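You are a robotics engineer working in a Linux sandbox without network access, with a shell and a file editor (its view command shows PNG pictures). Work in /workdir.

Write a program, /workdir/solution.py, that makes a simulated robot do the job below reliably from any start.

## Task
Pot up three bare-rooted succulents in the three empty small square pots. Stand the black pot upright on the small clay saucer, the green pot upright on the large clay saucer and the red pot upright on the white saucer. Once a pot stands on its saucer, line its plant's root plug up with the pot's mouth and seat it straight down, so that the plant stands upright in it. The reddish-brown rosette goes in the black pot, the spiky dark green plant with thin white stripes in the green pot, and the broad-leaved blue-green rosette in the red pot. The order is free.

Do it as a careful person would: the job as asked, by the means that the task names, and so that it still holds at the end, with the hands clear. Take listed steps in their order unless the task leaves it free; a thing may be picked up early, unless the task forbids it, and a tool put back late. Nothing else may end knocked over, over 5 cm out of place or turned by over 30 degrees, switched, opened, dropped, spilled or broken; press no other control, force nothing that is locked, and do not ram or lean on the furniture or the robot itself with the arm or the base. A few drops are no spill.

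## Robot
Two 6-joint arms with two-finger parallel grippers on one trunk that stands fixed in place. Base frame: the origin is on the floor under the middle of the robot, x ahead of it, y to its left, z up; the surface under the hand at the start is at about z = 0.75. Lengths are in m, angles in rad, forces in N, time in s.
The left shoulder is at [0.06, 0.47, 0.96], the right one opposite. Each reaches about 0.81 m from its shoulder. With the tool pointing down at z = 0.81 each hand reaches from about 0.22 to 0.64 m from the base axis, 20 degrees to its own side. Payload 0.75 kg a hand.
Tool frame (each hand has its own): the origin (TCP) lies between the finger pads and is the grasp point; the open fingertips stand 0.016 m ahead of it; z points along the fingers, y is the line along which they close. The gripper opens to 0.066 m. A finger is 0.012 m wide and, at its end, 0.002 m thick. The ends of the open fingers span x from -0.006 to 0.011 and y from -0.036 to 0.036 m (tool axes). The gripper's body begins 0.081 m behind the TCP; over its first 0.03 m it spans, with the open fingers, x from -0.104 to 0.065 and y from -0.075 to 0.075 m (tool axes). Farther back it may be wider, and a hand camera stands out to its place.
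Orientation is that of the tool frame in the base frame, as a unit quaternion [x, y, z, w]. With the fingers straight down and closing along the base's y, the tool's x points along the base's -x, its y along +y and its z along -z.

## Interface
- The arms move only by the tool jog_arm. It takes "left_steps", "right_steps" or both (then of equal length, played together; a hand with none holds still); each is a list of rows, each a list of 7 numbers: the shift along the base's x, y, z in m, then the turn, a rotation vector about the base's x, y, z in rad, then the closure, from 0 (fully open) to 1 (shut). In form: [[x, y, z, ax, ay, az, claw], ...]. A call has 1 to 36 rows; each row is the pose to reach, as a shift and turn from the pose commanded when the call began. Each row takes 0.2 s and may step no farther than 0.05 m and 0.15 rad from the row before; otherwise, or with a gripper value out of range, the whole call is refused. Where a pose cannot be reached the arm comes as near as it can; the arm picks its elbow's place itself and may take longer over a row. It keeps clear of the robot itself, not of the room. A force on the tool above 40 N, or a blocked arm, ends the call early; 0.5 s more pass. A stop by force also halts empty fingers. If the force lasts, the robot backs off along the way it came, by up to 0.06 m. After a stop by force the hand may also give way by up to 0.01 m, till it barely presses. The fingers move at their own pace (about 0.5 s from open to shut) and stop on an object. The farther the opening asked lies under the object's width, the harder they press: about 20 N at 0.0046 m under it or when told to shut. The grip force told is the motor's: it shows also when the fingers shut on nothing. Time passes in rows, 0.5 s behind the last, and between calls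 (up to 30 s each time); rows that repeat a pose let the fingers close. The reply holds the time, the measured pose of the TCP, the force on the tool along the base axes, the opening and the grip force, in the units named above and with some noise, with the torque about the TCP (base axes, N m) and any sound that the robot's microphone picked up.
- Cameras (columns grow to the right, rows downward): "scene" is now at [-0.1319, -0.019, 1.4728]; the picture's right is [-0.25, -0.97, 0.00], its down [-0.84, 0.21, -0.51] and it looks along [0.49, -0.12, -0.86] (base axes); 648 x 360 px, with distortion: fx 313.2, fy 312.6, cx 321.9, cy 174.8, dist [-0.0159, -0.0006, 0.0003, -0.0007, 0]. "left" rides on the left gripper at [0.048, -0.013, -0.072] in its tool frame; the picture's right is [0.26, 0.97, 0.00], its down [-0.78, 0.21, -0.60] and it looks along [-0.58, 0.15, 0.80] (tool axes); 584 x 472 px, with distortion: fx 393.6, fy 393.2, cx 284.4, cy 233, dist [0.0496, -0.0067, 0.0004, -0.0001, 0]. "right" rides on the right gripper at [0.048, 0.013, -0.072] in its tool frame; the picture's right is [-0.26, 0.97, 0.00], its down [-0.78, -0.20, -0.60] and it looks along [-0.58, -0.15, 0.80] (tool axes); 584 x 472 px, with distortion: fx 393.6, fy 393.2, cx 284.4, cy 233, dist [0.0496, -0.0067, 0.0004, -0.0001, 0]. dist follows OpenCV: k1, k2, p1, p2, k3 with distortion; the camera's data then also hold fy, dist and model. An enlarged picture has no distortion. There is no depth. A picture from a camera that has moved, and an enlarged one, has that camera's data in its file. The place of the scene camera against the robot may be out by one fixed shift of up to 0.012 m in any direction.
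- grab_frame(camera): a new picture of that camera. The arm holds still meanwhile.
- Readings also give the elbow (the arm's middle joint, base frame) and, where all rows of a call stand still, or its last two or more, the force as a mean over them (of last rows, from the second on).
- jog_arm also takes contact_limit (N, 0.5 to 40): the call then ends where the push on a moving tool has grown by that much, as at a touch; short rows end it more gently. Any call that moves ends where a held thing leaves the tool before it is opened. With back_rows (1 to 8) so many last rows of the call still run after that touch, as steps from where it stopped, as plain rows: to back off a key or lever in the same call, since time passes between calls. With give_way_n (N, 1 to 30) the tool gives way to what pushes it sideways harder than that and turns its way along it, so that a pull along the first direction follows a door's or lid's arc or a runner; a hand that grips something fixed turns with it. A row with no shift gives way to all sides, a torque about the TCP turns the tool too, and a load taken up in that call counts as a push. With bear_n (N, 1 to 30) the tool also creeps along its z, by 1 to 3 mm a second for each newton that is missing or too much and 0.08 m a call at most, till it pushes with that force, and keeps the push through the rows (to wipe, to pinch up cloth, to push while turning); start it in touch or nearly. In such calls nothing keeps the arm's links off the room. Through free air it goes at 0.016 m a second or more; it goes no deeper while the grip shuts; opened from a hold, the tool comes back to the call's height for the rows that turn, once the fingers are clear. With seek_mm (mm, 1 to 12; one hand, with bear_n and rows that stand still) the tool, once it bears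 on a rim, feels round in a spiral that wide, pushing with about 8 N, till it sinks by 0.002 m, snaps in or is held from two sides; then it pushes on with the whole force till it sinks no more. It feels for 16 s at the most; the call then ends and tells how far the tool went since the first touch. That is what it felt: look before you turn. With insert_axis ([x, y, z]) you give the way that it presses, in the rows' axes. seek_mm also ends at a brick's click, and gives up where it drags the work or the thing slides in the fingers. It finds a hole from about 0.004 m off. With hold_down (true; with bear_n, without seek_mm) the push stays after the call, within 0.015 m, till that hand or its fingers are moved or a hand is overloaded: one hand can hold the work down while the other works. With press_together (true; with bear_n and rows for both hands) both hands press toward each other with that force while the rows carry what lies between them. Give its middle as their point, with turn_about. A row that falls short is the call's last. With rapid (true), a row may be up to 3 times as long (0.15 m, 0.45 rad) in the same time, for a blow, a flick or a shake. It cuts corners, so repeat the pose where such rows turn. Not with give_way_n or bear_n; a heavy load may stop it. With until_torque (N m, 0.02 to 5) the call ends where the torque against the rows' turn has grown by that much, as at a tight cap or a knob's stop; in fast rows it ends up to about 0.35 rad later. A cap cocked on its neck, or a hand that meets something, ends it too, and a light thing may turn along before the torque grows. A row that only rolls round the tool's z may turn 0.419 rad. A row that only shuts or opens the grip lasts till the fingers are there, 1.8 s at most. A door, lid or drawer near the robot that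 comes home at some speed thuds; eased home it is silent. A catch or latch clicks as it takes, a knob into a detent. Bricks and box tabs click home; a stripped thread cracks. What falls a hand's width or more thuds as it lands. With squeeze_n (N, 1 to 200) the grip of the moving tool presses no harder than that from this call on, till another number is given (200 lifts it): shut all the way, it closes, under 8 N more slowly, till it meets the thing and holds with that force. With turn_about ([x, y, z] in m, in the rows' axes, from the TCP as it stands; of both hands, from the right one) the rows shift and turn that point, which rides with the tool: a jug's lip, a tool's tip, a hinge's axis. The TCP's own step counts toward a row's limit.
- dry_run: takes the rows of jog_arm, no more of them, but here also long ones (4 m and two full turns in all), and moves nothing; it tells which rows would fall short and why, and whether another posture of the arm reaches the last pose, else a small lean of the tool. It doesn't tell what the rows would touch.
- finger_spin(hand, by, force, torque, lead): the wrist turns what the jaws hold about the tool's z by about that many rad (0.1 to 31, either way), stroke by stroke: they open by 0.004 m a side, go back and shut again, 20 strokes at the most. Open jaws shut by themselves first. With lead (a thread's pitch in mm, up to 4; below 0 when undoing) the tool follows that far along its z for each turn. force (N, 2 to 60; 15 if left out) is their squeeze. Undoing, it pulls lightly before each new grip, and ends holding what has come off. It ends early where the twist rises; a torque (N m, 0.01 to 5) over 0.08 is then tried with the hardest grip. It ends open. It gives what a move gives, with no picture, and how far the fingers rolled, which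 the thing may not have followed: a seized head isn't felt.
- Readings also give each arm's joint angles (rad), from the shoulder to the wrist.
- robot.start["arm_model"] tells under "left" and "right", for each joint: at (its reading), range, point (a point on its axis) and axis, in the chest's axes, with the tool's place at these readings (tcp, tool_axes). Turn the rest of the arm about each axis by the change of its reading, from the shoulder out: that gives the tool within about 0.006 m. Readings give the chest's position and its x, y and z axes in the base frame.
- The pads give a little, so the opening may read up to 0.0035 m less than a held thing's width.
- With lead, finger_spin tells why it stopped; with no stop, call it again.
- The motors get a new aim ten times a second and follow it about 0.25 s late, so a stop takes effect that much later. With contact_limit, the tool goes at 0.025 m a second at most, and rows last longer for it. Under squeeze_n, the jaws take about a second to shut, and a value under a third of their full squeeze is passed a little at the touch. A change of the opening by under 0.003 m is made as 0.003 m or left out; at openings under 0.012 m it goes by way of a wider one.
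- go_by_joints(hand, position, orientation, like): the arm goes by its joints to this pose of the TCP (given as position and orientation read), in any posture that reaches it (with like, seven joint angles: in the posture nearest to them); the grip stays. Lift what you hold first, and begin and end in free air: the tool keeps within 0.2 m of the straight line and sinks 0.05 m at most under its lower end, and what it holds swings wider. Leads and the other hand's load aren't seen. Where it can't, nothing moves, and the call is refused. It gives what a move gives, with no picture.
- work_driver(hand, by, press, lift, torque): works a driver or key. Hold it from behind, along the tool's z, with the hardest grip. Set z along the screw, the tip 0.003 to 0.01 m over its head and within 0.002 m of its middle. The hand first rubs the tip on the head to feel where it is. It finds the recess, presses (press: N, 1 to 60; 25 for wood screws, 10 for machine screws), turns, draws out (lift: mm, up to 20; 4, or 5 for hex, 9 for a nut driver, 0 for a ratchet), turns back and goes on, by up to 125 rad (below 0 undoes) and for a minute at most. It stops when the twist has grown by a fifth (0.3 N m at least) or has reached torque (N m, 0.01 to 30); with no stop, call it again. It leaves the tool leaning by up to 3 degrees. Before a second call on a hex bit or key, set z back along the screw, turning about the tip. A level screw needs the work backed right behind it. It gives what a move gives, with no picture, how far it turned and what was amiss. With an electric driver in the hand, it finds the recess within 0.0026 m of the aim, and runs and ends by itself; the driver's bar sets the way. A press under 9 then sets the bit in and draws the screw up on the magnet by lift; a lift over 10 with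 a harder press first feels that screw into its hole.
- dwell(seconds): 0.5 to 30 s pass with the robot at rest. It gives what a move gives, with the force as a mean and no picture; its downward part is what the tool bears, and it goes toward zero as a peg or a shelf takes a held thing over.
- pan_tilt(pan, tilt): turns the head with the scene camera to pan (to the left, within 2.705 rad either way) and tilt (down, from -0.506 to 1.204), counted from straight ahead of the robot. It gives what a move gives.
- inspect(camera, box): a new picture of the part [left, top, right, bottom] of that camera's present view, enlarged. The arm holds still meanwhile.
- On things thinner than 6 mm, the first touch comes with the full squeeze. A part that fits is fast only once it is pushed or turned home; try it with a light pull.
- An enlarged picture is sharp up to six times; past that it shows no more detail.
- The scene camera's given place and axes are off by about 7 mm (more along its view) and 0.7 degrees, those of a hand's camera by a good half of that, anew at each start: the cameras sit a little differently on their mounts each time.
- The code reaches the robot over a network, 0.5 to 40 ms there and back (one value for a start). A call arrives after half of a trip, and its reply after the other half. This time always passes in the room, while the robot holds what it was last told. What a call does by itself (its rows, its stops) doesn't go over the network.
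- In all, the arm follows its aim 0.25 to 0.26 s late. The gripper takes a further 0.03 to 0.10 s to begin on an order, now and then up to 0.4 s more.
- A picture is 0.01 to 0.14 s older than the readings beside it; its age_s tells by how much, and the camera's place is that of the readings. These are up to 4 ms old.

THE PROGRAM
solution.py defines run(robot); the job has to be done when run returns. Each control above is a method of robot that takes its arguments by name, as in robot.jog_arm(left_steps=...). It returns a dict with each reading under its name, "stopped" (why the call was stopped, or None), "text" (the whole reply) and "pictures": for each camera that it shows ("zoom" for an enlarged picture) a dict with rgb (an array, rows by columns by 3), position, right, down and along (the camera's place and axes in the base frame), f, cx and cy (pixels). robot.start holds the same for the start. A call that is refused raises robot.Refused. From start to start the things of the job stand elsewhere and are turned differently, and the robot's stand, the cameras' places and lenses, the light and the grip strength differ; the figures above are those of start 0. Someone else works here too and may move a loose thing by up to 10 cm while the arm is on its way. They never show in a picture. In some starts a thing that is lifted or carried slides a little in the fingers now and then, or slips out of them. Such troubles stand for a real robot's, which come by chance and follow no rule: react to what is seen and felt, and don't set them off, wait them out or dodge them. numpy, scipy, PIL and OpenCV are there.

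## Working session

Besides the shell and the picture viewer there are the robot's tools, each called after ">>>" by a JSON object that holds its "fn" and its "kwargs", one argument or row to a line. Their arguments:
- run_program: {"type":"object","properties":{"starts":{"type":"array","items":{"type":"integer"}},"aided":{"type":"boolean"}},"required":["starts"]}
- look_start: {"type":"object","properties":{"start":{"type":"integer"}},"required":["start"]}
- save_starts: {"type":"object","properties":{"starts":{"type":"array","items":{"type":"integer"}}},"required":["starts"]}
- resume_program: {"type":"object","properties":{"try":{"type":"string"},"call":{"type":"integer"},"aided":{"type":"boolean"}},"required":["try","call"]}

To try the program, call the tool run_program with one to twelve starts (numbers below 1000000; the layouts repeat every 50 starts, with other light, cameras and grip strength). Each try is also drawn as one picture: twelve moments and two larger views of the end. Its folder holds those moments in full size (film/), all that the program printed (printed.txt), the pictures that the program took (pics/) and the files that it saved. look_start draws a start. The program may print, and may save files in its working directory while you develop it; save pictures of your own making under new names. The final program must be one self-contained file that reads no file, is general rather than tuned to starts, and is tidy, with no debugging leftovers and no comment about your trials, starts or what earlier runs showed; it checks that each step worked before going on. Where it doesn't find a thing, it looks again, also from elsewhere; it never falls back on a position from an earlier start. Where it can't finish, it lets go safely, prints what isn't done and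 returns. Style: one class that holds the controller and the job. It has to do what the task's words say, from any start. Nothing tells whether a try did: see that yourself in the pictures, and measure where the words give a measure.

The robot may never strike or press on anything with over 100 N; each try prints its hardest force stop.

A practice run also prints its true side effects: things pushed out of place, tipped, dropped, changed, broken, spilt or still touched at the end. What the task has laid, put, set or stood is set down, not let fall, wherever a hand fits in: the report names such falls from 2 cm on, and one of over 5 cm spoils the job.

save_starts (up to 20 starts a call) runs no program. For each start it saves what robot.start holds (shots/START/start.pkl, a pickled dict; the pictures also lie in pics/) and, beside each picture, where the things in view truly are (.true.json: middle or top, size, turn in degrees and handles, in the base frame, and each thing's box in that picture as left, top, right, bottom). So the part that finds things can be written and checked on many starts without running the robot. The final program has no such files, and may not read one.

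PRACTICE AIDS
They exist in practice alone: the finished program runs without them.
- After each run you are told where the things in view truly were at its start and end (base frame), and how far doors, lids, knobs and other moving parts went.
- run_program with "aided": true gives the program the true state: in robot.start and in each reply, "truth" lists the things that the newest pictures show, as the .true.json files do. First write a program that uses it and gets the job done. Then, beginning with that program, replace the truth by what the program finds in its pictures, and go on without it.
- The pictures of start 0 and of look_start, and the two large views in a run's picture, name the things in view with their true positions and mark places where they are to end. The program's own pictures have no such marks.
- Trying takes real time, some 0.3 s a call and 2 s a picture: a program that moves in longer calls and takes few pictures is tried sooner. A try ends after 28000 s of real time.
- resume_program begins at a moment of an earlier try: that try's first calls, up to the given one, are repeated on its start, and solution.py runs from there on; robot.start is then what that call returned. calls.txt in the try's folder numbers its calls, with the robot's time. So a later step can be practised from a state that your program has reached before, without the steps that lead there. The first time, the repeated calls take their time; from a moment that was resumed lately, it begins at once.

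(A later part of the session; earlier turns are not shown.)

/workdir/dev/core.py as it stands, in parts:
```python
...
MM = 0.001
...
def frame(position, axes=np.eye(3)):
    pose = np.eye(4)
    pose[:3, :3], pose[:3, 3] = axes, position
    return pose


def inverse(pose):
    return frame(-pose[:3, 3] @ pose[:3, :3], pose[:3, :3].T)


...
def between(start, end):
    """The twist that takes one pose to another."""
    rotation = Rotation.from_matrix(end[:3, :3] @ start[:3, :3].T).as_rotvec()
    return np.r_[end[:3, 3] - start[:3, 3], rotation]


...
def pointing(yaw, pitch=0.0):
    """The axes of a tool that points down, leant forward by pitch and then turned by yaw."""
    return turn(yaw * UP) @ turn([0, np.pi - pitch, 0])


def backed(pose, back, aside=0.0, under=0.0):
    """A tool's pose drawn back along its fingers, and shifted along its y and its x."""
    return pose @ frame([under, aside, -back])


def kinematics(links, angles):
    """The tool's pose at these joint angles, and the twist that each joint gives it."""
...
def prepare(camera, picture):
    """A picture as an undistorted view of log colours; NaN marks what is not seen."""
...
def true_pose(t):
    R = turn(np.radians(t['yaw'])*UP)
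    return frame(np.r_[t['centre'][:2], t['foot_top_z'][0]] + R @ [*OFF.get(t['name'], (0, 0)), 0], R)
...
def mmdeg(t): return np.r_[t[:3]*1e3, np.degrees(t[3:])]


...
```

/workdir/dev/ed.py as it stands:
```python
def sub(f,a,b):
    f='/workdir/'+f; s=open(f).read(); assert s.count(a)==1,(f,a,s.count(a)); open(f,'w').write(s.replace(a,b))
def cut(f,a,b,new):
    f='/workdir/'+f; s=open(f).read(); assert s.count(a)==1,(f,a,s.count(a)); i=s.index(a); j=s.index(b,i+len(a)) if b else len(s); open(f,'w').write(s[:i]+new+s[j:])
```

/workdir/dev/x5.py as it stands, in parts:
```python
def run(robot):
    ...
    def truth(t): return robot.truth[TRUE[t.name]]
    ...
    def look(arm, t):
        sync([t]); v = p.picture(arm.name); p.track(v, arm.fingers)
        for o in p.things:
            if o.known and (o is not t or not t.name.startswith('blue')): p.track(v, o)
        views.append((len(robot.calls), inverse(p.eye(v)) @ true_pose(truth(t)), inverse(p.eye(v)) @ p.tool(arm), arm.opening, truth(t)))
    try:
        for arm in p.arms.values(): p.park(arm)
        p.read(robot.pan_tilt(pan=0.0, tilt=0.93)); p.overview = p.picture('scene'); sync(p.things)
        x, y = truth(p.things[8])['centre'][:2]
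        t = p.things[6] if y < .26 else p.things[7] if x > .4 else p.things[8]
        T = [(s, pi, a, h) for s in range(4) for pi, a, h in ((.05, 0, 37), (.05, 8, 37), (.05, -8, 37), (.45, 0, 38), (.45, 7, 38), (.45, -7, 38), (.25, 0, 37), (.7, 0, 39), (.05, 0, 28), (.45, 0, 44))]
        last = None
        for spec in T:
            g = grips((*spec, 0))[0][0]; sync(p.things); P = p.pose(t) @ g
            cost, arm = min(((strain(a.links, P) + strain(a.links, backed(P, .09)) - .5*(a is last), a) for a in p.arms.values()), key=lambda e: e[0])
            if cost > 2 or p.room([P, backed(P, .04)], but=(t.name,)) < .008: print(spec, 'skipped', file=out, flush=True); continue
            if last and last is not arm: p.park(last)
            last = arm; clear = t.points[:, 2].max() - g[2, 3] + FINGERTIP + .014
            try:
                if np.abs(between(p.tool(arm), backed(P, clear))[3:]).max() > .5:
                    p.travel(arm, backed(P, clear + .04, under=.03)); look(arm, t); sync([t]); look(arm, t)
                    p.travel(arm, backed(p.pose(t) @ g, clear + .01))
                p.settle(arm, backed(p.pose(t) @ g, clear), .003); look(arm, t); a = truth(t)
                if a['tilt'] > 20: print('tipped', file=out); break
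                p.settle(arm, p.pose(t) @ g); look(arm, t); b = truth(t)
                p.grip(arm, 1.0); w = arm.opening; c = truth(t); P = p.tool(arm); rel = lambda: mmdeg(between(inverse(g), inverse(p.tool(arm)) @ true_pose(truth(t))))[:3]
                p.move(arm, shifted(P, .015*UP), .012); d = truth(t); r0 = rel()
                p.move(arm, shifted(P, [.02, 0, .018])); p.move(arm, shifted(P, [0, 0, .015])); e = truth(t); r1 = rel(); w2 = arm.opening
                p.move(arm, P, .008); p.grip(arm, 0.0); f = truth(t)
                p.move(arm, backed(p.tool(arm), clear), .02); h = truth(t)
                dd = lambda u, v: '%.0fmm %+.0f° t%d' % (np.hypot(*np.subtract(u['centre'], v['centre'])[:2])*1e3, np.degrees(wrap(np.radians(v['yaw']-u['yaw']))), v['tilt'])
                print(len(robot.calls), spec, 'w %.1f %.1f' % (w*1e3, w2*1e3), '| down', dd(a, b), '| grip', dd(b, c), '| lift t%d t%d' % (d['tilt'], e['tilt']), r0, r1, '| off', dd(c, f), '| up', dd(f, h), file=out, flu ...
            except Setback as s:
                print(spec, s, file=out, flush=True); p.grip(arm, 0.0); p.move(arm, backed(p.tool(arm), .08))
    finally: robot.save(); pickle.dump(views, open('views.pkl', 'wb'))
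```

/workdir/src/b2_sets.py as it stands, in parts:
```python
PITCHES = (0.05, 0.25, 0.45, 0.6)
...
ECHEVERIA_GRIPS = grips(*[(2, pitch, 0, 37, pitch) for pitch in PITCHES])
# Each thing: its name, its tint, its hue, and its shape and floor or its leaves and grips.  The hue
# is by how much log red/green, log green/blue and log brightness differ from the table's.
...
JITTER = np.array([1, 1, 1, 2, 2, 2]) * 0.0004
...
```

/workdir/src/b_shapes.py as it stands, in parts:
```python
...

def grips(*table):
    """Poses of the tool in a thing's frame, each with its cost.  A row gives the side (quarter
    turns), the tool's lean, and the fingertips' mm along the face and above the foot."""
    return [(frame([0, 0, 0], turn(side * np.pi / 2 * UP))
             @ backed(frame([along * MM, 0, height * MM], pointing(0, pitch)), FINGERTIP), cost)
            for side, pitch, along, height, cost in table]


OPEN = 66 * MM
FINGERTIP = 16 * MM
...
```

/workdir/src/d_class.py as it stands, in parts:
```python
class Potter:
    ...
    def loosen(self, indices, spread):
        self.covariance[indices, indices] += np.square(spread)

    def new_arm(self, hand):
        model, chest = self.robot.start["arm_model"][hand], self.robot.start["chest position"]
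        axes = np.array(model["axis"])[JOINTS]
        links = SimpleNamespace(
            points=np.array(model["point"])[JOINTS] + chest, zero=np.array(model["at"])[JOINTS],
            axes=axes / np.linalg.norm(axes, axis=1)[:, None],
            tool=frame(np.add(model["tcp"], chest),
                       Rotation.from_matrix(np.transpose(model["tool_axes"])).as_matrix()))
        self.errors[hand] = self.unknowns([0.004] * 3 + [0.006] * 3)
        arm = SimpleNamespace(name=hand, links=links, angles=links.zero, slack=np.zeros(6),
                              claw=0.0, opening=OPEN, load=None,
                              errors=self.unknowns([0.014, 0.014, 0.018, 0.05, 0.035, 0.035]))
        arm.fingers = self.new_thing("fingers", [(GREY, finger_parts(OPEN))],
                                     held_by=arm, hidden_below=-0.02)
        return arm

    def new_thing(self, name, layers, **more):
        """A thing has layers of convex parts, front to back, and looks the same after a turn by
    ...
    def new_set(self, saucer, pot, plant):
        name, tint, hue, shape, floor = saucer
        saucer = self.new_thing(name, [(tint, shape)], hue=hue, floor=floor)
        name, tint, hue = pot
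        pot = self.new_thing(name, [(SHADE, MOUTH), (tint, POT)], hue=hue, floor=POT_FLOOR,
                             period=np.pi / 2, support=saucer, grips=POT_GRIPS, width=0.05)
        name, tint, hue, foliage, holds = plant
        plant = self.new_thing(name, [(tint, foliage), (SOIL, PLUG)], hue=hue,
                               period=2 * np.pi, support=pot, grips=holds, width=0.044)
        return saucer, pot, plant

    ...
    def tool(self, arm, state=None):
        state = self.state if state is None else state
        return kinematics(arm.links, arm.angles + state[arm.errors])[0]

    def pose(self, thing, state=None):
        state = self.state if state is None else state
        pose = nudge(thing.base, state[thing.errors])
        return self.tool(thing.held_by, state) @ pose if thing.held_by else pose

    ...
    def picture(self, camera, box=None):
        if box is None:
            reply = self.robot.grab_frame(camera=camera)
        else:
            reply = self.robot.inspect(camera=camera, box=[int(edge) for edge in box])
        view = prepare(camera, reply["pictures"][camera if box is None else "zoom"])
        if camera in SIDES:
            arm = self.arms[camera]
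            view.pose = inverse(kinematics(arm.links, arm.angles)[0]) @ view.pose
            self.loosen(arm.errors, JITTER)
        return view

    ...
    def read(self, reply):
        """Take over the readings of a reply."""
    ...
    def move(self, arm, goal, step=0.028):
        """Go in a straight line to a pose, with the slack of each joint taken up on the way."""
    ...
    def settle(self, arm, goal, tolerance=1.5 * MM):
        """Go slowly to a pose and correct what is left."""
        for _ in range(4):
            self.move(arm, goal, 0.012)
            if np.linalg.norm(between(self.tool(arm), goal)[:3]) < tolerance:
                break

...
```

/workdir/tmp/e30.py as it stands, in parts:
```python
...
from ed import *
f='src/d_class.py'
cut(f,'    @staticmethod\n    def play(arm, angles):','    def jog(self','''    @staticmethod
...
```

```bash
cd /workdir; cat > tmp/e31.py <<'EOF'
import sys; sys.path[:0]=['dev']
from ed import *
f='src/d_class.py'
sub(f,'''        arm.fingers = self.new_thing("fingers"''','''        arm.mount = inverse(links.tool) @ prepare(hand, self.robot.start["pictures"][hand]).pose
        arm.fingers = self.new_thing("fingers"''')
sub(f,'''            arm = self.arms[camera]
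            view.pose = inverse(kinematics(arm.links, arm.angles)[0]) @ view.pose
            self.loosen(arm.errors, JITTER)
''','''            view.pose = self.arms[camera].mount
            self.loosen(self.arms[camera].errors, JITTER)
''')
f='src/b_shapes.py'
cut(f,'def grips(*table):','OPEN = 66','''def grips(*table):
    """Poses of the tool in a thing's frame, each with its cost.  A row gives the side (quarter
    turns), the tool's lean, and the point midway between the fingertips in mm."""
    return [(backed(frame(np.multiply(tips, MM), pointing(side * np.pi / 2, pitch)), FINGERTIP), cost)
            for side, pitch, tips, cost in table]


''')
f='src/b2_sets.py'
cut(f,'POT_GRIPS','# Each thing','''POT_GRIPS = grips(*[(side, pitch, (0, 0, 40), pitch) for side in range(4) for pitch in PITCHES])
HOUSELEEK_GRIPS = grips(*[(side, pitch, (0, -2, 38), pitch) for side in (0, 2) for pitch in PITCHES])
HAWORTHIA_GRIPS = grips(*[(side, pitch, (0, -1, 38), pitch) for side in (0, 2) for pitch in PITCHES])
ECHEVERIA_GRIPS = grips(*[(side, pitch, (0, 0, 40), pitch) for side in (0, 2) for pitch in PITCHES])
''')
s=open('dev/x5.py').read()
a=s.index("        x, y = truth("); b=s.index("        last = None")
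s=s[:a]+'''        key = tuple(round(v, 2) for v in truth(p.things[8])['centre'][:2])
        P4 = (.05, .25, .45, .6)
        def L(sides, pitches, *tips): return [(s, pi, tip) for s in sides for pi in pitches for tip in tips]
        plans = {(.29, .23): (6, L([2], P4, (0, 0, 40), (0, 0, 46)) + L([0], [.6], (0, 0, 42), (0, 0, 48))),
                 (.5, .33): (6, L([0], (.05, .45), (0, 2, 42), (0, -2, 42), (0, 4, 42), (0, -4, 42)) + L([0], (.05, .45), (0, 6, 42), (0, -6, 42))),
                 (.29, .31): (6, L([2], (.25, .45), (0, 2, 42), (0, -2, 42), (0, 4, 42), (0, -4, 42)) + L([2], (.25, .45), (0, 6, 42), (0, -6, 42))),
                 (.45, .33): (7, L([2], P4[1:], (0, 0, 38), (0, 0, 41)) + L([1, 3], P4[2:], (0, 0, 40))),
                 (.27, .31): (7, L([0], (.05, .45), (0, 2, 38), (0, -2, 38), (0, 4, 38), (0, -4, 38)) + L([0], (.05, .45), (0, 6, 38), (0, -6, 38))),
                 (.33, .39): (7, L([2], (.25, .45), (0, 2, 38), (0, -2, 38), (0, 4, 38), (0, -4, 38)) + L([2], (.25, .45), (0, 6, 38), (0, -6, 38))),
                 (.31, .3): (8, L([2], P4[1:3], (0, -2, 38), (0, -2, 42)) + L([1, 3], P4[:3], (0, 0, 38)) + L([3, 2], P4[3:], (0, 0, 38))),
                 (.31, .31): (8, L([0], (.05, .45), (0, 0, 40), (0, -4, 40), (0, 2, 40), (0, -6, 40)) + L([0], (.05, .45), (0, 4, 40), (0, -8, 40))),
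                 (.36, .31): (8, L([1], (.05, .45), (2, 0, 40), (-2, 0, 40), (4, 0, 40), (-4, 0, 40)) + L([1], (.05, .45), (6, 0, 40), (-6, 0, 40)))}
        k, T = plans[min(plans, key=lambda q: np.hypot(*np.subtract(q, truth(p.things[8])['centre'][:2])))]; t = p.things[k]; print(t.name, file=out)
'''+s[b:]
s=s.replace("p.settle(arm, p.pose(t) @ g); look(arm, t); b = truth(t)","p.move(arm, p.pose(t) @ g, .012); b = truth(t)\n                if b['tilt'] > 5: print(spec, 'TILT on the way down', b['tilt'], file=out); p.move(arm, backed(p.tool(arm), clear), .012); continue\n                p.settle(arm, p.pose(t) @ g); look(arm, t); b = truth(t); miss = mmdeg(between(true_pose(a) @ g, p.tool(arm)))[:3] @ true_pose(a)[:3, :3]")
s=s.replace("print(len(robot.calls), spec, 'w","print(len(robot.calls), spec, miss, 'w").replace("r0, r1, '| off'","r1, '| off'")
open('dev/x5.py','w').write(s)
EOF
python3 tmp/e31.py; python3 dev/mk.py dev/x5.py; python3 dev/fview.py runs/017_start13 | cut -c1-150
```

```text
runs/017_start13 left 27 fit [ 90.1  96.9 100. ] ok 27 tips [415.  194.7 148.4 131.7] spread [0.5 2.  2.5 4.1]
```

>>> {"fn": "run_program", "kwargs": {
  "starts": [2,1,4,13,17,16,9,3,8],
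  "aided": true
}}

```text
start 2: the program ran to its end; ended at 287 s after 140 calls; force stops 1, the hardest at 55 N; side effects: none; picture: runs/018_start2/film.png
truly, at the start (base frame, m): red houseleek nursery pot middle [0.307, 0.126, 0.779], turned 152.0 degrees; pot saucer top [0.449, 0.098, 0.758], turned 60.0 degrees; zebra haworthia nursery pot middle [0.3, -0.112, 0.779], turned 56.0 degrees; clay saucer top [0.485, -0.087, 0.758], turned 29.0 degrees; blue echeveria nursery pot middle [0.333, -0.41, 0.779], turned 18.0 degrees; saucer top [0.519, -0.352, 0.754], turned -160.0 degrees; red houseleek middle [0.293, 0.235, 0.793], turned -174.0 degrees; pot spare top [0.307, 0.126, 0.753], turned 152.0 degrees; zebra haworthia middle [0.308, -0.011, 0.803], turned -70.0 degrees; pot spare top [0.3, -0.112, 0.753], turned 56.0 degrees; blue echeveria middle [0.305, -0.272, 0.797], turned -84.0 degrees; pot red top [0.333, -0.41, 0.753], turned 18.0 degrees; plant saucer middle [0.449, 0.098, 0.76], turned 60.0 degrees; white saucer middle [0.519, -0.352, 0.761], turned -160.0 degrees; clay saucer middle [0.485, -0.087, 0.764], turned 29.0 degrees
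truly, at the end (base frame, m): red houseleek nursery pot middle [0.307, 0.126, 0.779], turned 152.0 degrees; pot saucer top [0.449, 0.098, 0.758], turned 60.0 degrees; zebra haworthia nursery pot middle [0.3, -0.112, 0.779], turned 56.0 degrees; clay saucer top [0.485, -0.087, 0.758], turned 29.0 degrees; blue echeveria nursery pot middle [0.333, -0.41, 0.779], turned 18.0 degrees; saucer top [0.519, -0.352, 0.754], turned -160.0 degrees; red houseleek middle [0.293, 0.235, 0.793], turned -174.0 degrees; pot spare top [0.307, 0.126, 0.753], turned 152.0 degrees; zebra haworthia middle [0.308, -0.011, 0.803], turned -70.0 degrees; blue echeveria middle [0.335, -0.271, 0.797], turned -110.0 degrees; pot red top [0.333, -0.41, 0.753], turned 18.0 degrees; clay saucer middle [0.485, -0.087, 0.764], turned 29.0 degrees; white saucer middle [0.519, -0.352, 0.761], turned -160.0 degrees; plant saucer middle [0.449, 0.098, 0.76], turned 60.0 degrees; green echeveria middle [0.705, -0.231, 0.801], turned -89.0 degrees; watering jug middle [0.635, 0.535, 0.822], turned 110.0 degrees
   STOP 23 stopped in row 11 (right hand): the force on the tool passed its limit at 55 N (the readings are from after the stop); the commanded pose is now the m

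start 1: the program ran to its end; ended at 144 s after 67 calls; force stops 0; side effects: none; picture: runs/018_start1/film.png
truly, at the start (base frame, m): red houseleek nursery pot middle [0.435, 0.073, 0.779], turned 113.0 degrees; pot saucer top [0.491, 0.184, 0.758], turned -14.0 degrees; zebra haworthia nursery pot middle [0.347, -0.112, 0.779], turned -100.0 degrees; clay saucer top [0.51, -0.05, 0.758], turned -90.0 degrees; blue echeveria nursery pot middle [0.417, -0.448, 0.779], turned -150.0 degrees; saucer top [0.521, -0.243, 0.754], turned 94.0 degrees; red houseleek middle [0.5, 0.337, 0.793], turned 133.0 degrees; pot spare top [0.435, 0.073, 0.753], turned 113.0 degrees; zebra haworthia middle [0.352, 0.04, 0.803], turned -104.0 degrees; pot spare top [0.347, -0.112, 0.753], turned -100.0 degrees; blue echeveria middle [0.354, -0.256, 0.797], turned 18.0 degrees; pot red top [0.417, -0.448, 0.753], turned -150.0 degrees; plant saucer middle [0.491, 0.184, 0.76], turned -14.0 degrees; clay saucer middle [0.51, -0.05, 0.764], turned -90.0 degrees; white saucer middle [0.521, -0.243, 0.761], turned 94.0 degrees; metal scoop middle [0.645, 0.25, 0.771], turned 82.0 degrees
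truly, at the end (base frame, m): red houseleek nursery pot middle [0.435, 0.073, 0.779], turned 113.0 degrees; pot saucer top [0.491, 0.184, 0.758], turned -14.0 degrees; zebra haworthia nursery pot middle [0.347, -0.112, 0.779], turned -100.0 degrees; clay saucer top [0.51, -0.05, 0.758], turned -90.0 degrees; blue echeveria nursery pot middle [0.417, -0.448, 0.779], turned -150.0 degrees; red houseleek middle [0.5, 0.337, 0.793], turned 133.0 degrees; pot spare top [0.435, 0.073, 0.753], turned 113.0 degrees; zebra haworthia middle [0.352, 0.04, 0.803], turned -104.0 degrees; pot spare top [0.347, -0.112, 0.753], turned -100.0 degrees; blue echeveria middle [0.41, -0.251, 0.779], turned -161.0 degrees; pot red top [0.417, -0.448, 0.753], turned -150.0 degrees; white saucer middle [0.522, -0.243, 0.761], turned 94.0 degrees; clay saucer middle [0.51, -0.05, 0.764], turned -90.0 degrees; green echeveria middle [0.755, -0.231, 0.801], turned -89.0 degrees; green echeveria nursery pot middle [0.758, -0.229, 0.779], turned -89.0 degrees; potting mix tub middle [0.725, 0.035, 0.785], turned -90.0 degrees

start 4: the program ran to its end; ended at 310 s after 158 calls; force stops 0; side effects: none; picture: runs/018_start4/film.png
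truly, at the start (base frame, m): red houseleek nursery pot middle [0.283, 0.076, 0.779], turned 20.0 degrees; pot saucer top [0.412, 0.138, 0.758], turned -85.0 degrees; zebra haworthia nursery pot middle [0.272, -0.105, 0.779], turned -81.0 degrees; clay saucer top [0.433, -0.07, 0.758], turned 115.0 degrees; blue echeveria nursery pot middle [0.353, -0.452, 0.779], turned -70.0 degrees; saucer top [0.395, -0.288, 0.754], turned -91.0 degrees; red houseleek middle [0.288, 0.31, 0.793], turned 73.0 degrees; pot spare top [0.283, 0.076, 0.753], turned 20.0 degrees; zebra haworthia middle [0.268, -0.019, 0.803], turned -94.0 degrees; blue echeveria middle [0.251, -0.207, 0.797], turned 175.0 degrees; pot red top [0.353, -0.452, 0.753], turned -70.0 degrees; plant saucer middle [0.412, 0.138, 0.76], turned -85.0 degrees; clay saucer middle [0.433, -0.07, 0.764], turned 115.0 degrees; white saucer middle [0.395, -0.288, 0.761], turned -91.0 degrees; metal scoop middle [0.545, 0.2, 0.771], turned 82.0 degrees; green echeveria middle [0.655, -0.281, 0.801], turned -89.0 degrees
truly, at the end (base frame, m): red houseleek nursery pot middle [0.283, 0.076, 0.779], turned 20.0 degrees; pot saucer top [0.412, 0.138, 0.758], turned -85.0 degrees; zebra haworthia nursery pot middle [0.272, -0.105, 0.779], turned -81.0 degrees; clay saucer top [0.433, -0.07, 0.758], turned 115.0 degrees; blue echeveria nursery pot middle [0.353, -0.452, 0.779], turned -70.0 degrees; saucer top [0.408, -0.29, 0.754], turned -92.0 degrees; red houseleek middle [0.288, 0.31, 0.793], turned 73.0 degrees; zebra haworthia middle [0.268, -0.019, 0.803], turned -94.0 degrees; blue echeveria middle [0.278, -0.265, 0.797], turned 126.0 degrees; pot red top [0.353, -0.452, 0.753], turned -70.0 degrees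; white saucer middle [0.408, -0.29, 0.761], turned -92.0 degrees; clay saucer middle [0.433, -0.07, 0.764], turned 115.0 degrees; watering jug middle [0.585, 0.485, 0.822], turned 110.0 degrees; green echeveria middle [0.655, -0.281, 0.801], turned -89.0 degrees; green echeveria nursery pot middle [0.658, -0.279, 0.779], turned -89.0 degrees; plant saucer middle [0.412, 0.138, 0.76], turned -85.0 degrees
truly, parts that move: plant mister trigger turns from 0 (shut) to 20 (open) degrees: -0 at the start, -0 to -0 on the way, -0 at the end
   STOP 140 stopped in row 6 (right hand): the held thing left the tool; the commanded pose is now the measured one

start 13: the program ran to its end; ended at 277 s after 123 calls; force stops 0; side effects: none; picture: runs/018_start13/film.png
truly, at the start (base frame, m): red houseleek nursery pot middle [0.341, 0.208, 0.779], turned 91.0 degrees; pot saucer top [0.455, 0.184, 0.758], turned 30.0 degrees; zebra haworthia nursery pot middle [0.322, 0.009, 0.779], turned -92.0 degrees; clay saucer top [0.477, 0.003, 0.758], turned -165.0 degrees; blue echeveria nursery pot middle [0.343, -0.232, 0.779], turned -6.0 degrees; saucer top [0.481, -0.218, 0.754], turned 94.0 degrees; red houseleek middle [0.448, 0.331, 0.793], turned 126.0 degrees; pot spare top [0.341, 0.208, 0.753], turned 91.0 degrees; zebra haworthia middle [0.311, 0.108, 0.803], turned -14.0 degrees; pot spare top [0.322, 0.009, 0.753], turned -92.0 degrees; blue echeveria middle [0.298, -0.103, 0.797], turned 73.0 degrees; pot red top [0.343, -0.232, 0.753], turned -6.0 degrees; white saucer middle [0.481, -0.218, 0.761], turned 94.0 degrees; clay saucer middle [0.477, 0.003, 0.764], turned -165.0 degrees; plant saucer middle [0.455, 0.184, 0.76],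 turned 30.0 degrees; metal scoop middle [0.595, 0.3, 0.771], turned 82.0 degrees
truly, at the end (base frame, m): red houseleek nursery pot middle [0.341, 0.208, 0.779], turned 91.0 degrees; zebra haworthia nursery pot middle [0.322, 0.009, 0.779], turned -92.0 degrees; clay saucer top [0.477, 0.003, 0.758], turned -165.0 degrees; blue echeveria nursery pot middle [0.343, -0.232, 0.779], turned -6.0 degrees; saucer top [0.481, -0.218, 0.754], turned 94.0 degrees; red houseleek middle [0.448, 0.331, 0.793], turned 126.0 degrees; pot spare top [0.341, 0.208, 0.753], turned 91.0 degrees; zebra haworthia middle [0.308, 0.109, 0.803], turned -23.0 degrees; pot spare top [0.322, 0.009, 0.753], turned -92.0 degrees; blue echeveria middle [0.298, -0.103, 0.797], turned 73.0 degrees; pot red top [0.343, -0.232, 0.753], turned -6.0 degrees; plant saucer middle [0.455, 0.184, 0.76], turned 30.0 degrees; clay saucer middle [0.477, 0.003, 0.764], turned -165.0 degrees; metal scoop middle [0.595, 0.3, 0.771], turned 82.0 degrees; potting mix tub middle [0.675, 0.085, 0.785], turned -90.0 degrees; spoon middle [0.672, 0.3, 0.759], turned -84.0 degrees

start 17: the program ran to its end; ended at 36 s after 14 calls; force stops 0; side effects: none; picture: runs/018_start17/film.png
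truly, at the start (base frame, m): red houseleek nursery pot middle [0.366, 0.202, 0.779], turned -160.0 degrees; pot saucer top [0.42, 0.305, 0.758], turned -9.0 degrees; zebra haworthia nursery pot middle [0.246, -0.043, 0.779], turned 13.0 degrees; clay saucer top [0.452, 0.062, 0.758], turned 90.0 degrees; blue echeveria nursery pot middle [0.259, -0.26, 0.779], turned -120.0 degrees; saucer top [0.435, -0.212, 0.754], turned -12.0 degrees; red houseleek middle [0.272, 0.305, 0.793], turned 25.0 degrees; pot spare top [0.366, 0.202, 0.753], turned -160.0 degrees; zebra haworthia middle [0.306, 0.058, 0.803], turned 52.0 degrees; blue echeveria middle [0.25, -0.151, 0.797], turned -65.0 degrees; pot red top [0.259, -0.26, 0.753], turned -120.0 degrees; white saucer middle [0.435, -0.212, 0.761], turned -12.0 degrees; clay saucer middle [0.452, 0.062, 0.764], turned 90.0 degrees; plant saucer middle [0.42, 0.305, 0.76], turned -9.0 degrees; metal scoop middle [0.545, 0.3, 0.771], turned 82.0 degrees; potting mix tub middle [0.625, 0.085, 0.785], turned -90.0 degrees
truly, at the end (base frame, m): red houseleek nursery pot middle [0.366, 0.202, 0.779], turned -160.0 degrees; pot saucer top [0.42, 0.305, 0.758], turned -9.0 degrees; zebra haworthia nursery pot middle [0.246, -0.043, 0.779], turned 13.0 degrees; clay saucer top [0.452, 0.062, 0.758], turned 90.0 degrees; blue echeveria nursery pot middle [0.259, -0.26, 0.779], turned -120.0 degrees; saucer top [0.435, -0.212, 0.754], turned -12.0 degrees; red houseleek middle [0.272, 0.305, 0.793], turned 25.0 degrees; pot spare top [0.366, 0.202, 0.753], turned -160.0 degrees; zebra haworthia middle [0.272, 0.11, 0.774], turned 49.0 degrees; blue echeveria middle [0.25, -0.151, 0.797], turned -65.0 degrees; pot red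 top [0.259, -0.26, 0.753], turned -120.0 degrees; clay saucer middle [0.452, 0.062, 0.764], turned 90.0 degrees; plant saucer middle [0.42, 0.305, 0.76], turned -9.0 degrees; metal scoop middle [0.545, 0.3, 0.771], turned 82.0 degrees; white saucer middle [0.435, -0.212, 0.761], turned -12.0 degrees; potting mix tub middle [0.625, 0.085, 0.785], turned -90.0 degrees
truly, parts that move: plant mister trigger turns from 0 (shut) to 20 (open) degrees: -0 at the start, -0 to -0 on the way, -0 at the end

start 16: the program ran to its end; ended at 87 s after 40 calls; force stops 0; side effects: none; picture: runs/018_start16/film.png
truly, at the start (base frame, m): red houseleek nursery pot middle [0.35, 0.166, 0.779], turned -177.0 degrees; pot saucer top [0.453, 0.217, 0.758], turned 83.0 degrees; zebra haworthia nursery pot middle [0.314, -0.096, 0.779], turned -164.0 degrees; clay saucer top [0.509, 0.003, 0.758], turned 93.0 degrees; blue echeveria nursery pot middle [0.322, -0.324, 0.779], turned -80.0 degrees; saucer top [0.475, -0.205, 0.754], turned 95.0 degrees; red houseleek middle [0.327, 0.395, 0.793], turned 115.0 degrees; pot spare top [0.35, 0.166, 0.753], turned -177.0 degrees; zebra haworthia middle [0.344, 0.056, 0.803], turned 113.0 degrees; blue echeveria middle [0.299, -0.226, 0.797], turned -100.0 degrees; pot red top [0.322, -0.324, 0.753], turned -80.0 degrees; white saucer middle [0.475, -0.205, 0.761], turned 95.0 degrees; plant saucer middle [0.453, 0.217, 0.76], turned 83.0 degrees; clay saucer middle [0.509, 0.003, 0.764], turned 93.0 degrees; metal scoop middle [0.595, 0.25, 0.771], turned 82.0 degrees; green echeveria middle [0.705, -0.231, 0.801], turned -89.0 degrees
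truly, at the end (base frame, m): red houseleek nursery pot middle [0.35, 0.166, 0.779], turned -177.0 degrees; pot saucer top [0.453, 0.217, 0.758], turned 83.0 degrees; zebra haworthia nursery pot middle [0.314, -0.096, 0.779], turned -164.0 degrees; clay saucer top [0.509, 0.003, 0.758], turned 93.0 degrees; blue echeveria nursery pot middle [0.322, -0.324, 0.779], turned -80.0 degrees; saucer top [0.475, -0.205, 0.754], turned 95.0 degrees; red houseleek middle [0.327, 0.395, 0.793], turned 115.0 degrees; pot spare top [0.35, 0.166, 0.753], turned -177.0 degrees; zebra haworthia middle [0.326, 0.027, 0.774], turned 120.0 degrees; blue echeveria middle [0.299, -0.226, 0.797], turned -100.0 degrees; pot red top [0.322, -0.324, 0.753], turned -80.0 degrees; clay saucer middle [0.509, 0.003, 0.764], turned 93.0 degrees; plant saucer middle [0.453, 0.217, 0.76], turned 83.0 degrees; white saucer middle [0.475, -0.205, 0.761], turned 95.0 degrees; potting mix tub middle [0.675, 0.035, 0.785], turned -90.0 degrees; spoon middle [0.672, 0.25, 0.759], turned -84.0 degrees

start 9: the program ran to its end; ended at 335 s after 165 calls; force stops 0; side effects: none; picture: runs/018_start9/film.png
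truly, at the start (base frame, m): red houseleek nursery pot middle [0.342, 0.169, 0.779], turned -69.0 degrees; pot saucer top [0.451, 0.248, 0.758], turned 172.0 degrees; zebra haworthia nursery pot middle [0.323, -0.097, 0.779], turned 167.0 degrees; clay saucer top [0.486, -0.033, 0.758], turned -159.0 degrees; blue echeveria nursery pot middle [0.306, -0.37, 0.779], turned -58.0 degrees; saucer top [0.509, -0.337, 0.754], turned -150.0 degrees; red houseleek middle [0.313, 0.297, 0.793], turned -102.0 degrees; pot spare top [0.342, 0.169, 0.753], turned -69.0 degrees; zebra haworthia middle [0.31, -0.012, 0.803], turned -104.0 degrees; pot spare top [0.323, -0.097, 0.753], turned 167.0 degrees; blue echeveria middle [0.311, -0.226, 0.797], turned 74.0 degrees; pot red top [0.306, -0.37, 0.753], turned -58.0 degrees; clay saucer middle [0.486, -0.033, 0.764], turned -159.0 degrees; plant saucer middle [0.451, 0.248, 0.76], turned 172.0 degrees; white saucer middle [0.509, -0.337, 0.761], turned -150.0 degrees
truly, at the end (base frame, m): red houseleek nursery pot middle [0.342, 0.169, 0.779], turned -69.0 degrees; zebra haworthia nursery pot middle [0.323, -0.097, 0.779], turned 167.0 degrees; clay saucer top [0.486, -0.033, 0.758], turned -159.0 degrees; blue echeveria nursery pot middle [0.306, -0.37, 0.779], turned -58.0 degrees; saucer top [0.509, -0.337, 0.754], turned -150.0 degrees; red houseleek middle [0.316, 0.292, 0.793], turned -107.0 degrees; pot spare top [0.342, 0.169, 0.753], turned -69.0 degrees; zebra haworthia middle [0.31, -0.012, 0.803], turned -104.0 degrees; pot spare top [0.323, -0.097, 0.753], turned 167.0 degrees; blue echeveria middle [0.311, -0.226, 0.797], turned 74.0 degrees; pot red top [0.306, -0.37, 0.753], turned -58.0 degrees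; metal scoop middle [0.595, 0.25, 0.771], turned 82.0 degrees; white saucer middle [0.509, -0.337, 0.761], turned -150.0 degrees; clay saucer middle [0.486, -0.033, 0.764], turned -159.0 degrees; spoon middle [0.672, 0.25, 0.759], turned -84.0 degrees; watering jug middle [0.635, 0.535, 0.822], turned 110.0 degrees

start 3: the program ran to its end; ended at 219 s after 112 calls; force stops 0; side effects: none; picture: runs/018_start3/film.png
truly, at the start (base frame, m): red houseleek nursery pot middle [0.344, 0.185, 0.779], turned 22.0 degrees; pot saucer top [0.445, 0.278, 0.758], turned 5.0 degrees; zebra haworthia nursery pot middle [0.394, -0.206, 0.779], turned 105.0 degrees; clay saucer top [0.474, -0.06, 0.758], turned 175.0 degrees; blue echeveria nursery pot middle [0.322, -0.401, 0.779], turned -15.0 degrees; saucer top [0.481, -0.386, 0.754], turned 96.0 degrees; red houseleek middle [0.312, 0.316, 0.793], turned 85.0 degrees; pot spare top [0.344, 0.185, 0.753], turned 22.0 degrees; zebra haworthia middle [0.305, 0.013, 0.803], turned -176.0 degrees; pot spare top [0.394, -0.206, 0.753], turned 105.0 degrees; blue echeveria middle [0.304, -0.179, 0.797], turned -67.0 degrees; pot red top [0.322, -0.401, 0.753], turned -15.0 degrees; clay saucer middle [0.474, -0.06, 0.764], turned 175.0 degrees; white saucer middle [0.481, -0.386, 0.761], turned 96.0 degrees; plant saucer middle [0.445, 0.278, 0.76], turned 5.0 degrees; metal scoop middle [0.595, 0.25, 0.771], turned 82.0 degrees
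truly, at the end (base frame, m): red houseleek nursery pot middle [0.344, 0.185, 0.779], turned 22.0 degrees; pot saucer top [0.445, 0.278, 0.758], turned 5.0 degrees; zebra haworthia nursery pot middle [0.394, -0.206, 0.779], turned 105.0 degrees; clay saucer top [0.474, -0.06, 0.758], turned 175.0 degrees; blue echeveria nursery pot middle [0.322, -0.401, 0.779], turned -15.0 degrees; saucer top [0.481, -0.386, 0.754], turned 96.0 degrees; red houseleek middle [0.327, 0.4, 0.773], turned 91.0 degrees; pot spare top [0.344, 0.185, 0.753], turned 22.0 degrees; zebra haworthia middle [0.305, 0.013, 0.803], turned -176.0 degrees; pot spare top [0.394, -0.206, 0.753], turned 105.0 degrees; blue echeveria middle [0.304, -0.179, 0.797], turned -67.0 degrees; pot red top [0.322, -0.401, 0.753], turned -15.0 degrees; plant saucer middle [0.445, 0.278, 0.76], turned 5.0 degrees; metal scoop middle [0.595, 0.25, 0.771], turned 82.0 degrees; white saucer middle [0.481, -0.386, 0.761], turned 96.0 degrees; watering jug middle [0.635, 0.535, 0.822], turned 110.0 degrees

start 8: the program ran to its end; ended at 349 s after 174 calls; force stops 0; side effects: none; picture: runs/018_start8/film.png
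truly, at the start (base frame, m): red houseleek nursery pot middle [0.353, 0.151, 0.779], turned -101.0 degrees; pot saucer top [0.49, 0.248, 0.758], turned -87.0 degrees; zebra haworthia nursery pot middle [0.375, -0.089, 0.779], turned 133.0 degrees; clay saucer top [0.538, -0.012, 0.758], turned -16.0 degrees; blue echeveria nursery pot middle [0.379, -0.39, 0.779], turned -82.0 degrees; saucer top [0.561, -0.305, 0.754], turned -118.0 degrees; red houseleek middle [0.354, 0.306, 0.793], turned -145.0 degrees; pot spare top [0.353, 0.151, 0.753], turned -101.0 degrees; zebra haworthia middle [0.375, 0.05, 0.803], turned 30.0 degrees; pot spare top [0.375, -0.089, 0.753], turned 133.0 degrees; blue echeveria middle [0.353, -0.211, 0.797], turned -43.0 degrees; pot red top [0.379, -0.39, 0.753], turned -82.0 degrees; plant saucer middle [0.49, 0.248, 0.76], turned -87.0 degrees; clay saucer middle [0.538, -0.012, 0.764], turned -16.0 degrees; white saucer middle [0.561, -0.305, 0.761], turned -118.0 degrees
truly, at the end (base frame, m): red houseleek nursery pot middle [0.353, 0.151, 0.779], turned -101.0 degrees; pot saucer top [0.49, 0.248, 0.758], turned -87.0 degrees; zebra haworthia nursery pot middle [0.375, -0.089, 0.779], turned 133.0 degrees; clay saucer top [0.538, -0.012, 0.758], turned -16.0 degrees; blue echeveria nursery pot middle [0.379, -0.39, 0.779], turned -82.0 degrees; saucer top [0.561, -0.305, 0.754], turned -118.0 degrees; red houseleek middle [0.37, 0.306, 0.793], turned -169.0 degrees; pot spare top [0.353, 0.151, 0.753], turned -101.0 degrees; zebra haworthia middle [0.375, 0.05, 0.803], turned 30.0 degrees; blue echeveria middle [0.353, -0.211, 0.797], turned -43.0 degrees; pot red top [0.379, -0.39, 0.753], turned -82.0 degrees; plant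 saucer middle [0.49, 0.248, 0.76], turned -87.0 degrees; metal scoop middle [0.645, 0.25, 0.771], turned 82.0 degrees; watering jug middle [0.685, 0.535, 0.822], turned 110.0 degrees; white saucer middle [0.561, -0.305, 0.761], turned -118.0 degrees; spoon middle [0.722, 0.25, 0.759], turned -84.0 degrees
```

```bash
cd /workdir; for s in 2 1 4 13 17 16 9 3 8; do echo == $s; sed 's/  */ /g; s/\[ /[/g; s/| down 0mm +0° t0//; s/| up 0mm +0° t0//' runs/018_start$s/trials.txt | cut -c1-160; done
```

```text
== 2
blue-green rosette
20 (2, 0.05, (0, 0, 40)) [-0.2 -0.1 -2.4] w 49.9 49.9  | grip 3mm -2° t0 | lift t0 t0 [0.5 -4.8 -3.8] | off 0mm -1° t0 
(2, 0.05, (0, 0, 46)) the right arm was stopped: stopped in row 11 (right hand): the force on the tool passed its limit at 55 N (the readings are from after the
37 (2, 0.25, (0, 0, 40)) [0.4 0. -0.8] w 50.6 50.6  | grip 4mm -3° t0 | lift t0 t1 [0.7 -3.4 -1. ] | off 1mm +0° t0 
52 (2, 0.25, (0, 0, 46)) [-0.7 -0.6 0.1] w 50.1 49.5 | down 1mm -1° t0 | grip 5mm -2° t3 | lift t4 t4 [2.8 -2.8 3.3] | off 6mm +0° t0 | up 2mm -2° t0
67 (2, 0.45, (0, 0, 40)) [-0.3 -1.7 -1.2] w 46.7 46.7  | grip 1mm -4° t4 | lift t4 t4 [-2.8 -2.9 -1.2] | off 3mm +1° t0 
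82 (2, 0.45, (0, 0, 46)) [0.3 -1.3 0.3] w 50.6 49.9  | grip 5mm -2° t1 | lift t2 t3 [3. -4.3 1.5] | off 3mm +0° t0 
94 (2, 0.6, (0, 0, 40)) [0.6 0.5 0.2] w 46.0 46.0  | grip 3mm -4° t3 | lift t3 t3 [-0.9 -0.6 0.3] | off 2mm +0° t0 | up 1mm +3° t0
106 (2, 0.6, (0, 0, 46)) [-1.1 0.4 -0.4] w 50.1 49.9  | grip 3mm +0° t0 | lift t0 t0 [0.1 -2.3 -1.6] | off 1mm +0° t0 
126 (0, 0.6, (0, 0, 42)) [0.4 1.9 -0. ] w 50.6 50.6  | grip 4mm -2° t0 | lift t0 t0 [-1. 2.5 0.7] | off 1mm +0° t0 
140 (0, 0.6, (0, 0, 48)) [-0.3 1.5 -0.7] w 50.8 50.8  | grip 4mm -2° t0 | lift t0 t0 [-0.8 3.2 -0.1] | off 2mm +0° t0 
== 1
blue-green rosette
17 (0, 0.05, (0, 2, 42)) [-0.1 -0.2 0. ] w 50.3 50.3  | grip 3mm -2° t0 | lift t0 t0 [-0.4 3.7 0.4] | off 2mm +0° t0 
32 (0, 0.05, (0, -2, 42)) [-2.1 -0.5 0.2] w 50.3 50.3  | grip 2mm -1° t0 | lift t0 t0 [-4.7 2.1 0.8] | off 1mm +0° t0 
44 (0, 0.05, (0, 4, 42)) [-0.9 1.2 -0.3] w 49.9 49.9 | down 3mm -3° t0 | grip 6mm -3° t0 | lift t0 t0 [0.1 6.9 -0.4] | off 0mm +0° t0 
56 (0, 0.05, (0, -4, 42)) [-1. 0.5 -0.5] w 50.3 50.3  | grip 1mm -1° t0 | lift t0 t0 [0.4 0.6 -0.2] | off 2mm +0° t0 
(0, 0.45, (0, 2, 42)) TILT on the way down 70
tipped
== 4
blue-green rosette
17 (2, 0.25, (0, 2, 42)) [0.2 0.8 -1.1] w 50.9 50.9 | down 13mm +1° t0 | grip 6mm -1° t0 | lift t0 t0 [3.8 -5.8 -0.5] | off 1mm +0° t0 
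29 (2, 0.25, (0, -2, 42)) [-0.6 0.5 0.2] w 49.8 49.8  | grip 2mm -3° t1 | lift t2 t1 [-1.4 -1.2 0.2] | off 1mm +0° t0 
42 (2, 0.25, (0, 4, 42)) [0.5 0.3 -0.7] w 50.5 50.5 | down 14mm +1° t0 | grip 5mm -1° t0 | lift t0 t0 [0.3 -7.5 -0.5] | off 0mm +0° t0 
54 (2, 0.25, (0, -4, 42)) [0.7 0.1 -0.4] w 49.8 49.8  | grip 1mm -2° t1 | lift t2 t1 [-1.4 -0.8 1.4] | off 3mm -1° t0 
66 (2, 0.45, (0, 2, 42)) [-0.2 0.3 -0.7] w 48.6 48.6  | grip 5mm -2° t0 | lift t0 t1 [0.2 -5.4 -1.1] | off 1mm +0° t0 
80 (2, 0.45, (0, -2, 42)) [0.2 0.3 0.1] w 47.9 47.7  | grip 3mm +0° t0 | lift t0 t1 [-0.6 -0.8 0.4] | off 1mm +0° t0 
93 (2, 0.45, (0, 4, 42)) [-0.3 -1.2 0.3] w 48.1 48.1 | down 1mm +0° t0 | grip 5mm +0° t1 | lift t1 t1 [-1. -7.3 1.7] | off 1mm +0° t0 
106 (2, 0.45, (0, -4, 42)) [-0.2 0.7 0.5] w 48.3 48.3  | grip 1mm -1° t0 | lift t1 t0 [0.2 1.3 0.8] | off 0mm +0° t0 
118 (2, 0.25, (0, 6, 42)) [-0.1 0.4 -0.2] w 46.4 46.4 | down 18mm +1° t0 | grip 10mm +1° t3 | lift t3 t3 [-6.7 -7.2 2.4] | off 1mm +1° t0 
130 (2, 0.25, (0, -6, 42)) [0. 0.1 -0.1] w 50.7 50.7  | grip 1mm +0° t0 | lift t0 t0 [0.4 2.3 -1. ] | off 1mm -1° t0 
(2, 0.45, (0, 6, 42)) the right arm was stopped: stopped in row 6 (right hand): the held thing left the tool; the commanded pose is now the measured one
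158 (2, 0.45, (0, -6, 42)) [-0.5 1. -1. ] w 48.8 48.6  | grip 4mm +0° t0 | lift t1 t0 [0.6 5.3 -0.5] | off 0mm +0° t0 
== 13
spiky plant
21 (2, 0.25, (0, 0, 38)) [0. 1.9 -0.6] w 44.2 43.7  | grip 3mm -5° t2 | lift t3 t3 [2.4 0.9 0.5] | off 4mm -1° t0 
34 (2, 0.25, (0, 0, 41)) [0. 1.3 0.4] w 49.7 49.7  | grip 1mm +0° t1 | lift t1 t1 [-0.5 -0.7 4. ] | off 1mm +0° t0 
47 (2, 0.45, (0, 0, 38)) [-0. 2. 0.6] w 42.2 42.2  | grip 1mm -1° t0 | lift t0 t0 [-0.1 0.2 3.6] | off 0mm +1° t0 
59 (2, 0.45, (0, 0, 41)) [-0.1 0.7 0.6] w 42.2 42.2  | grip 0mm -1° t0 | lift t1 t0 [-0.9 0.8 2. ] | off 0mm +0° t0 
(2, 0.6, (0, 0, 38)) skipped
(2, 0.6, (0, 0, 41)) skipped
78 (1, 0.45, (0, 0, 40)) [0.5 0.7 -0.3] w 50.2 50.2  | grip 2mm +0° t2 | lift t2 t2 [1.1 2.8 -1.4] | off 1mm +0° t0 
90 (1, 0.6, (0, 0, 40)) [-0.8 1.1 0.1] w 42.2 42.2  | grip 1mm +0° t0 | lift t0 t0 [1.5 0.9 0.6] | off 3mm +0° t0 
111 (3, 0.45, (0, 0, 40)) [-0.8 1.2 -2.2] w 42.5 42.5  | grip 3mm -2° t1 | lift t1 t1 [-1.5 -0.3 -0.4] | off 1mm +0° t0 
123 (3, 0.6, (0, 0, 40)) [-0.6 -0.3 -1.5] w 42.0 42.0  | grip 1mm +0° t0 | lift t0 t0 [-1.1 0.9 -0.9] | off 1mm +0° t0 
== 17
spiky plant
(0, 0.05, (0, 2, 38)) TILT on the way down 82
tipped
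== 16
spiky plant
21 (2, 0.25, (0, 2, 38)) [0.9 1.1 -0.7] w 48.3 48.3  | grip 2mm +0° t2 | lift t2 t2 [-3.1 -0.6 -1.8] | off 3mm +0° t0 | up 0mm +1° t0
34 (2, 0.25, (0, -2, 38)) [0.1 0.7 -0.5] w 48.3 48.3  | grip 0mm +0° t0 | lift t0 t0 [-0.4 2.2 -2.7] | off 1mm +0° t0 
(2, 0.25, (0, 4, 38)) TILT on the way down 82
tipped
== 9
reddish rosette
22 (2, 0.25, (0, -2, 38)) [0. 0.3 -1. ] w 47.4 47.4  | grip 1mm +0° t0 | lift t0 t0 [-1. -0.3 -0.5] | off 1mm +0° t0 
34 (2, 0.25, (0, -2, 42)) [0.2 -0.6 -1.1] w 48.0 48.0  | grip 1mm +0° t0 | lift t0 t0 [-0.6 -0.7 -0.6] | off 1mm +0° t0 
46 (2, 0.45, (0, -2, 38)) [0. 0.5 -1.1] w 46.2 46.2  | grip 1mm +0° t0 | lift t1 t0 [-0.6 -0.2 -1. ] | off 2mm +0° t0 
58 (2, 0.45, (0, -2, 42)) [1.3 0.3 -0.8] w 46.8 46.8  | grip 0mm +0° t0 | lift t1 t0 [-0.5 -0.8 -2. ] | off 1mm +0° t0 
75 (1, 0.05, (0, 0, 38)) [-0.5 -0.6 -0.7] w 45.6 45.6  | grip 3mm -2° t0 | lift t0 t1 [-1.5 3.3 -0.7] | off 1mm +0° t0 
87 (1, 0.25, (0, 0, 38)) [0.1 0.1 -0.6] w 45.6 45.6  | grip 2mm -2° t0 | lift t0 t0 [0.6 2.5 -0.2] | off 1mm +0° t0 
(1, 0.45, (0, 0, 38)) skipped
104 (3, 0.05, (0, 0, 38)) [-0.1 -0.9 -1.2] w 45.6 45.6  | grip 1mm -1° t0 | lift t0 t0 [1.3 -1.2 -0.6] | off 2mm +0° t0 
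116 (3, 0.25, (0, 0, 38)) [0.5 0.4 -0.8] w 45.4 45.4  | grip 0mm +0° t0 | lift t0 t0 [0.3 -0.8 -0.7] | off 0mm +0° t0 
129 (3, 0.45, (0, 0, 38)) [0.3 -1. -0.7] w 43.8 43.8  | grip 0mm +0° t0 | lift t0 t0 [-0.5 -0.1 0.2] | off 1mm +0° t0 
144 (3, 0.6, (0, 0, 38)) [1.8 -1.8 -1.4] w 42.8 42.8  | grip 3mm +0° t0 | lift t0 t0 [0.6 1.2 -2.4] | off 0mm +0° t0 
165 (2, 0.6, (0, 0, 38)) [0.5 -0.2 -1.2] w 45.6 45.4  | grip 1mm +0° t0 | lift t0 t0 [-1.6 -0.7 0.4] | off 0mm +0° t0 
== 3
reddish rosette
20 (0, 0.05, (0, 0, 40)) [0.3 1. 0.5] w 48.2 48.2  | grip 3mm -1° t0 | lift t0 t0 [1. 1.7 0.9] | off 1mm +0° t0 
32 (0, 0.05, (0, -4, 40)) [-0.9 0.1 -0.2] w 47.8 47.8  | grip 0mm +0° t0 | lift t1 t0 [-0.2 -1.2 0.4] | off 2mm +0° t0 
44 (0, 0.05, (0, 2, 40)) [-1. 1.3 0.1] w 48.2 48.2  | grip 6mm -2° t0 | lift t0 t0 [-1.2 3.8 1. ] | off 0mm +0° t0 
57 (0, 0.05, (0, -6, 40)) [0. 0.6 0.3] w 48.2 48.2  | grip 2mm +2° t0 | lift t1 t0 [-0.2 -1.8 1.1] | off 1mm +0° t0 
69 (0, 0.45, (0, 0, 40)) [0.4 0.4 -0.4] w 46.4 46.4  | grip 4mm -1° t0 | lift t0 t0 [0.8 2. -0.9] | off 0mm +0° t0 
81 (0, 0.45, (0, -4, 40)) [0.6 1.7 -1.2] w 46.2 46.2  | grip 1mm -1° t0 | lift t0 t0 [0.4 -1.2 -2.1] | off 1mm +0° t0 
93 (0, 0.45, (0, 2, 40)) [0.5 1.5 -1.1] w 46.1 46.1  | grip 6mm -3° t1 | lift t1 t1 [0.2 3.7 -1.2] | off 1mm +0° t0 
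105 (0, 0.45, (0, -6, 40)) [-0.3 -0. -1.1] w 47.0 47.0  | grip 4mm +0° t1 | lift t1 t0 [-1.1 -2.9 -0.4] | off 0mm +0° t0 
(0, 0.05, (0, 4, 40)) TILT on the way down 31
tipped
== 8
reddish rosette
20 (1, 0.05, (2, 0, 40)) [-1.4 -0.1 -0.5] w 46.2 46.2  | grip 3mm -1° t0 | lift t1 t0 [0.9 0.1 -0.1] | off 1mm +0° t0 
32 (1, 0.05, (-2, 0, 40)) [-0.4 0.1 -0.8] w 45.6 45.6  | grip 5mm -4° t0 | lift t0 t0 [0.7 4. -0.9] | off 1mm +0° t0 
45 (1, 0.05, (4, 0, 40)) [-0.9 -0.6 0.6] w 46.5 46.5  | grip 0mm +0° t0 | lift t0 t0 [0.8 -2.1 1.8] | off 1mm +0° t0 
58 (1, 0.05, (-4, 0, 40)) [-0.6 0.6 0.3] w 45.6 45.6  | grip 6mm -5° t0 | lift t0 t0 [2. 5.3 0.7] | off 1mm +0° t0 
73 (1, 0.45, (2, 0, 40)) [-0.9 1. -0.4] w 45.0 45.0  | grip 3mm +0° t1 | lift t1 t1 [0.8 0.3 0.2] | off 2mm +0° t0 
85 (1, 0.45, (-2, 0, 40)) [-0.9 1.3 -0.7] w 44.4 44.4  | grip 4mm -3° t0 | lift t1 t1 [-0.1 3.2 -2.1] | off 1mm +0° t0 
101 (1, 0.45, (4, 0, 40)) [-0.2 -1.7 -0.6] w 45.6 45.6  | grip 3mm -1° t0 | lift t0 t0 [-3.9 -1.6 -0.9] | off 3mm +0° t0 
117 (1, 0.45, (-4, 0, 40)) [-0.4 1.2 0.1] w 44.7 44.7  | grip 5mm -3° t1 | lift t1 t1 [-0.9 5.8 -0.5] | off 2mm +0° t0 
131 (1, 0.05, (6, 0, 40)) [-0.3 -0.9 -1.1] w 46.2 46.2  | grip 3mm +0° t0 | lift t1 t1 [-0.5 -3.2 -0.1] | off 1mm +0° t0 
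143 (1, 0.05, (-6, 0, 40)) [-0.5 -0.4 -0.7] w 45.6 45.6 | down 1mm -1° t0 | grip 6mm -4° t0 | lift t0 t0 [-1. 7.6 -2.2] | off 1mm +0° t0 
158 (1, 0.45, (6, 0, 40)) [0.3 -0.4 -0.9] w 45.0 45.0  | grip 4mm -1° t1 | lift t0 t1 [0.3 -4.5 -1.2] | off 1mm +0° t0 
174 (1, 0.45, (-6, 0, 40)) [0.9 -1. -1.9] w 45.9 45.9 | down 4mm +1° t0 | grip 3mm -2° t0 | lift t0 t1 [-6. 8.6 -0.3] | off 2mm +0° t0 
```

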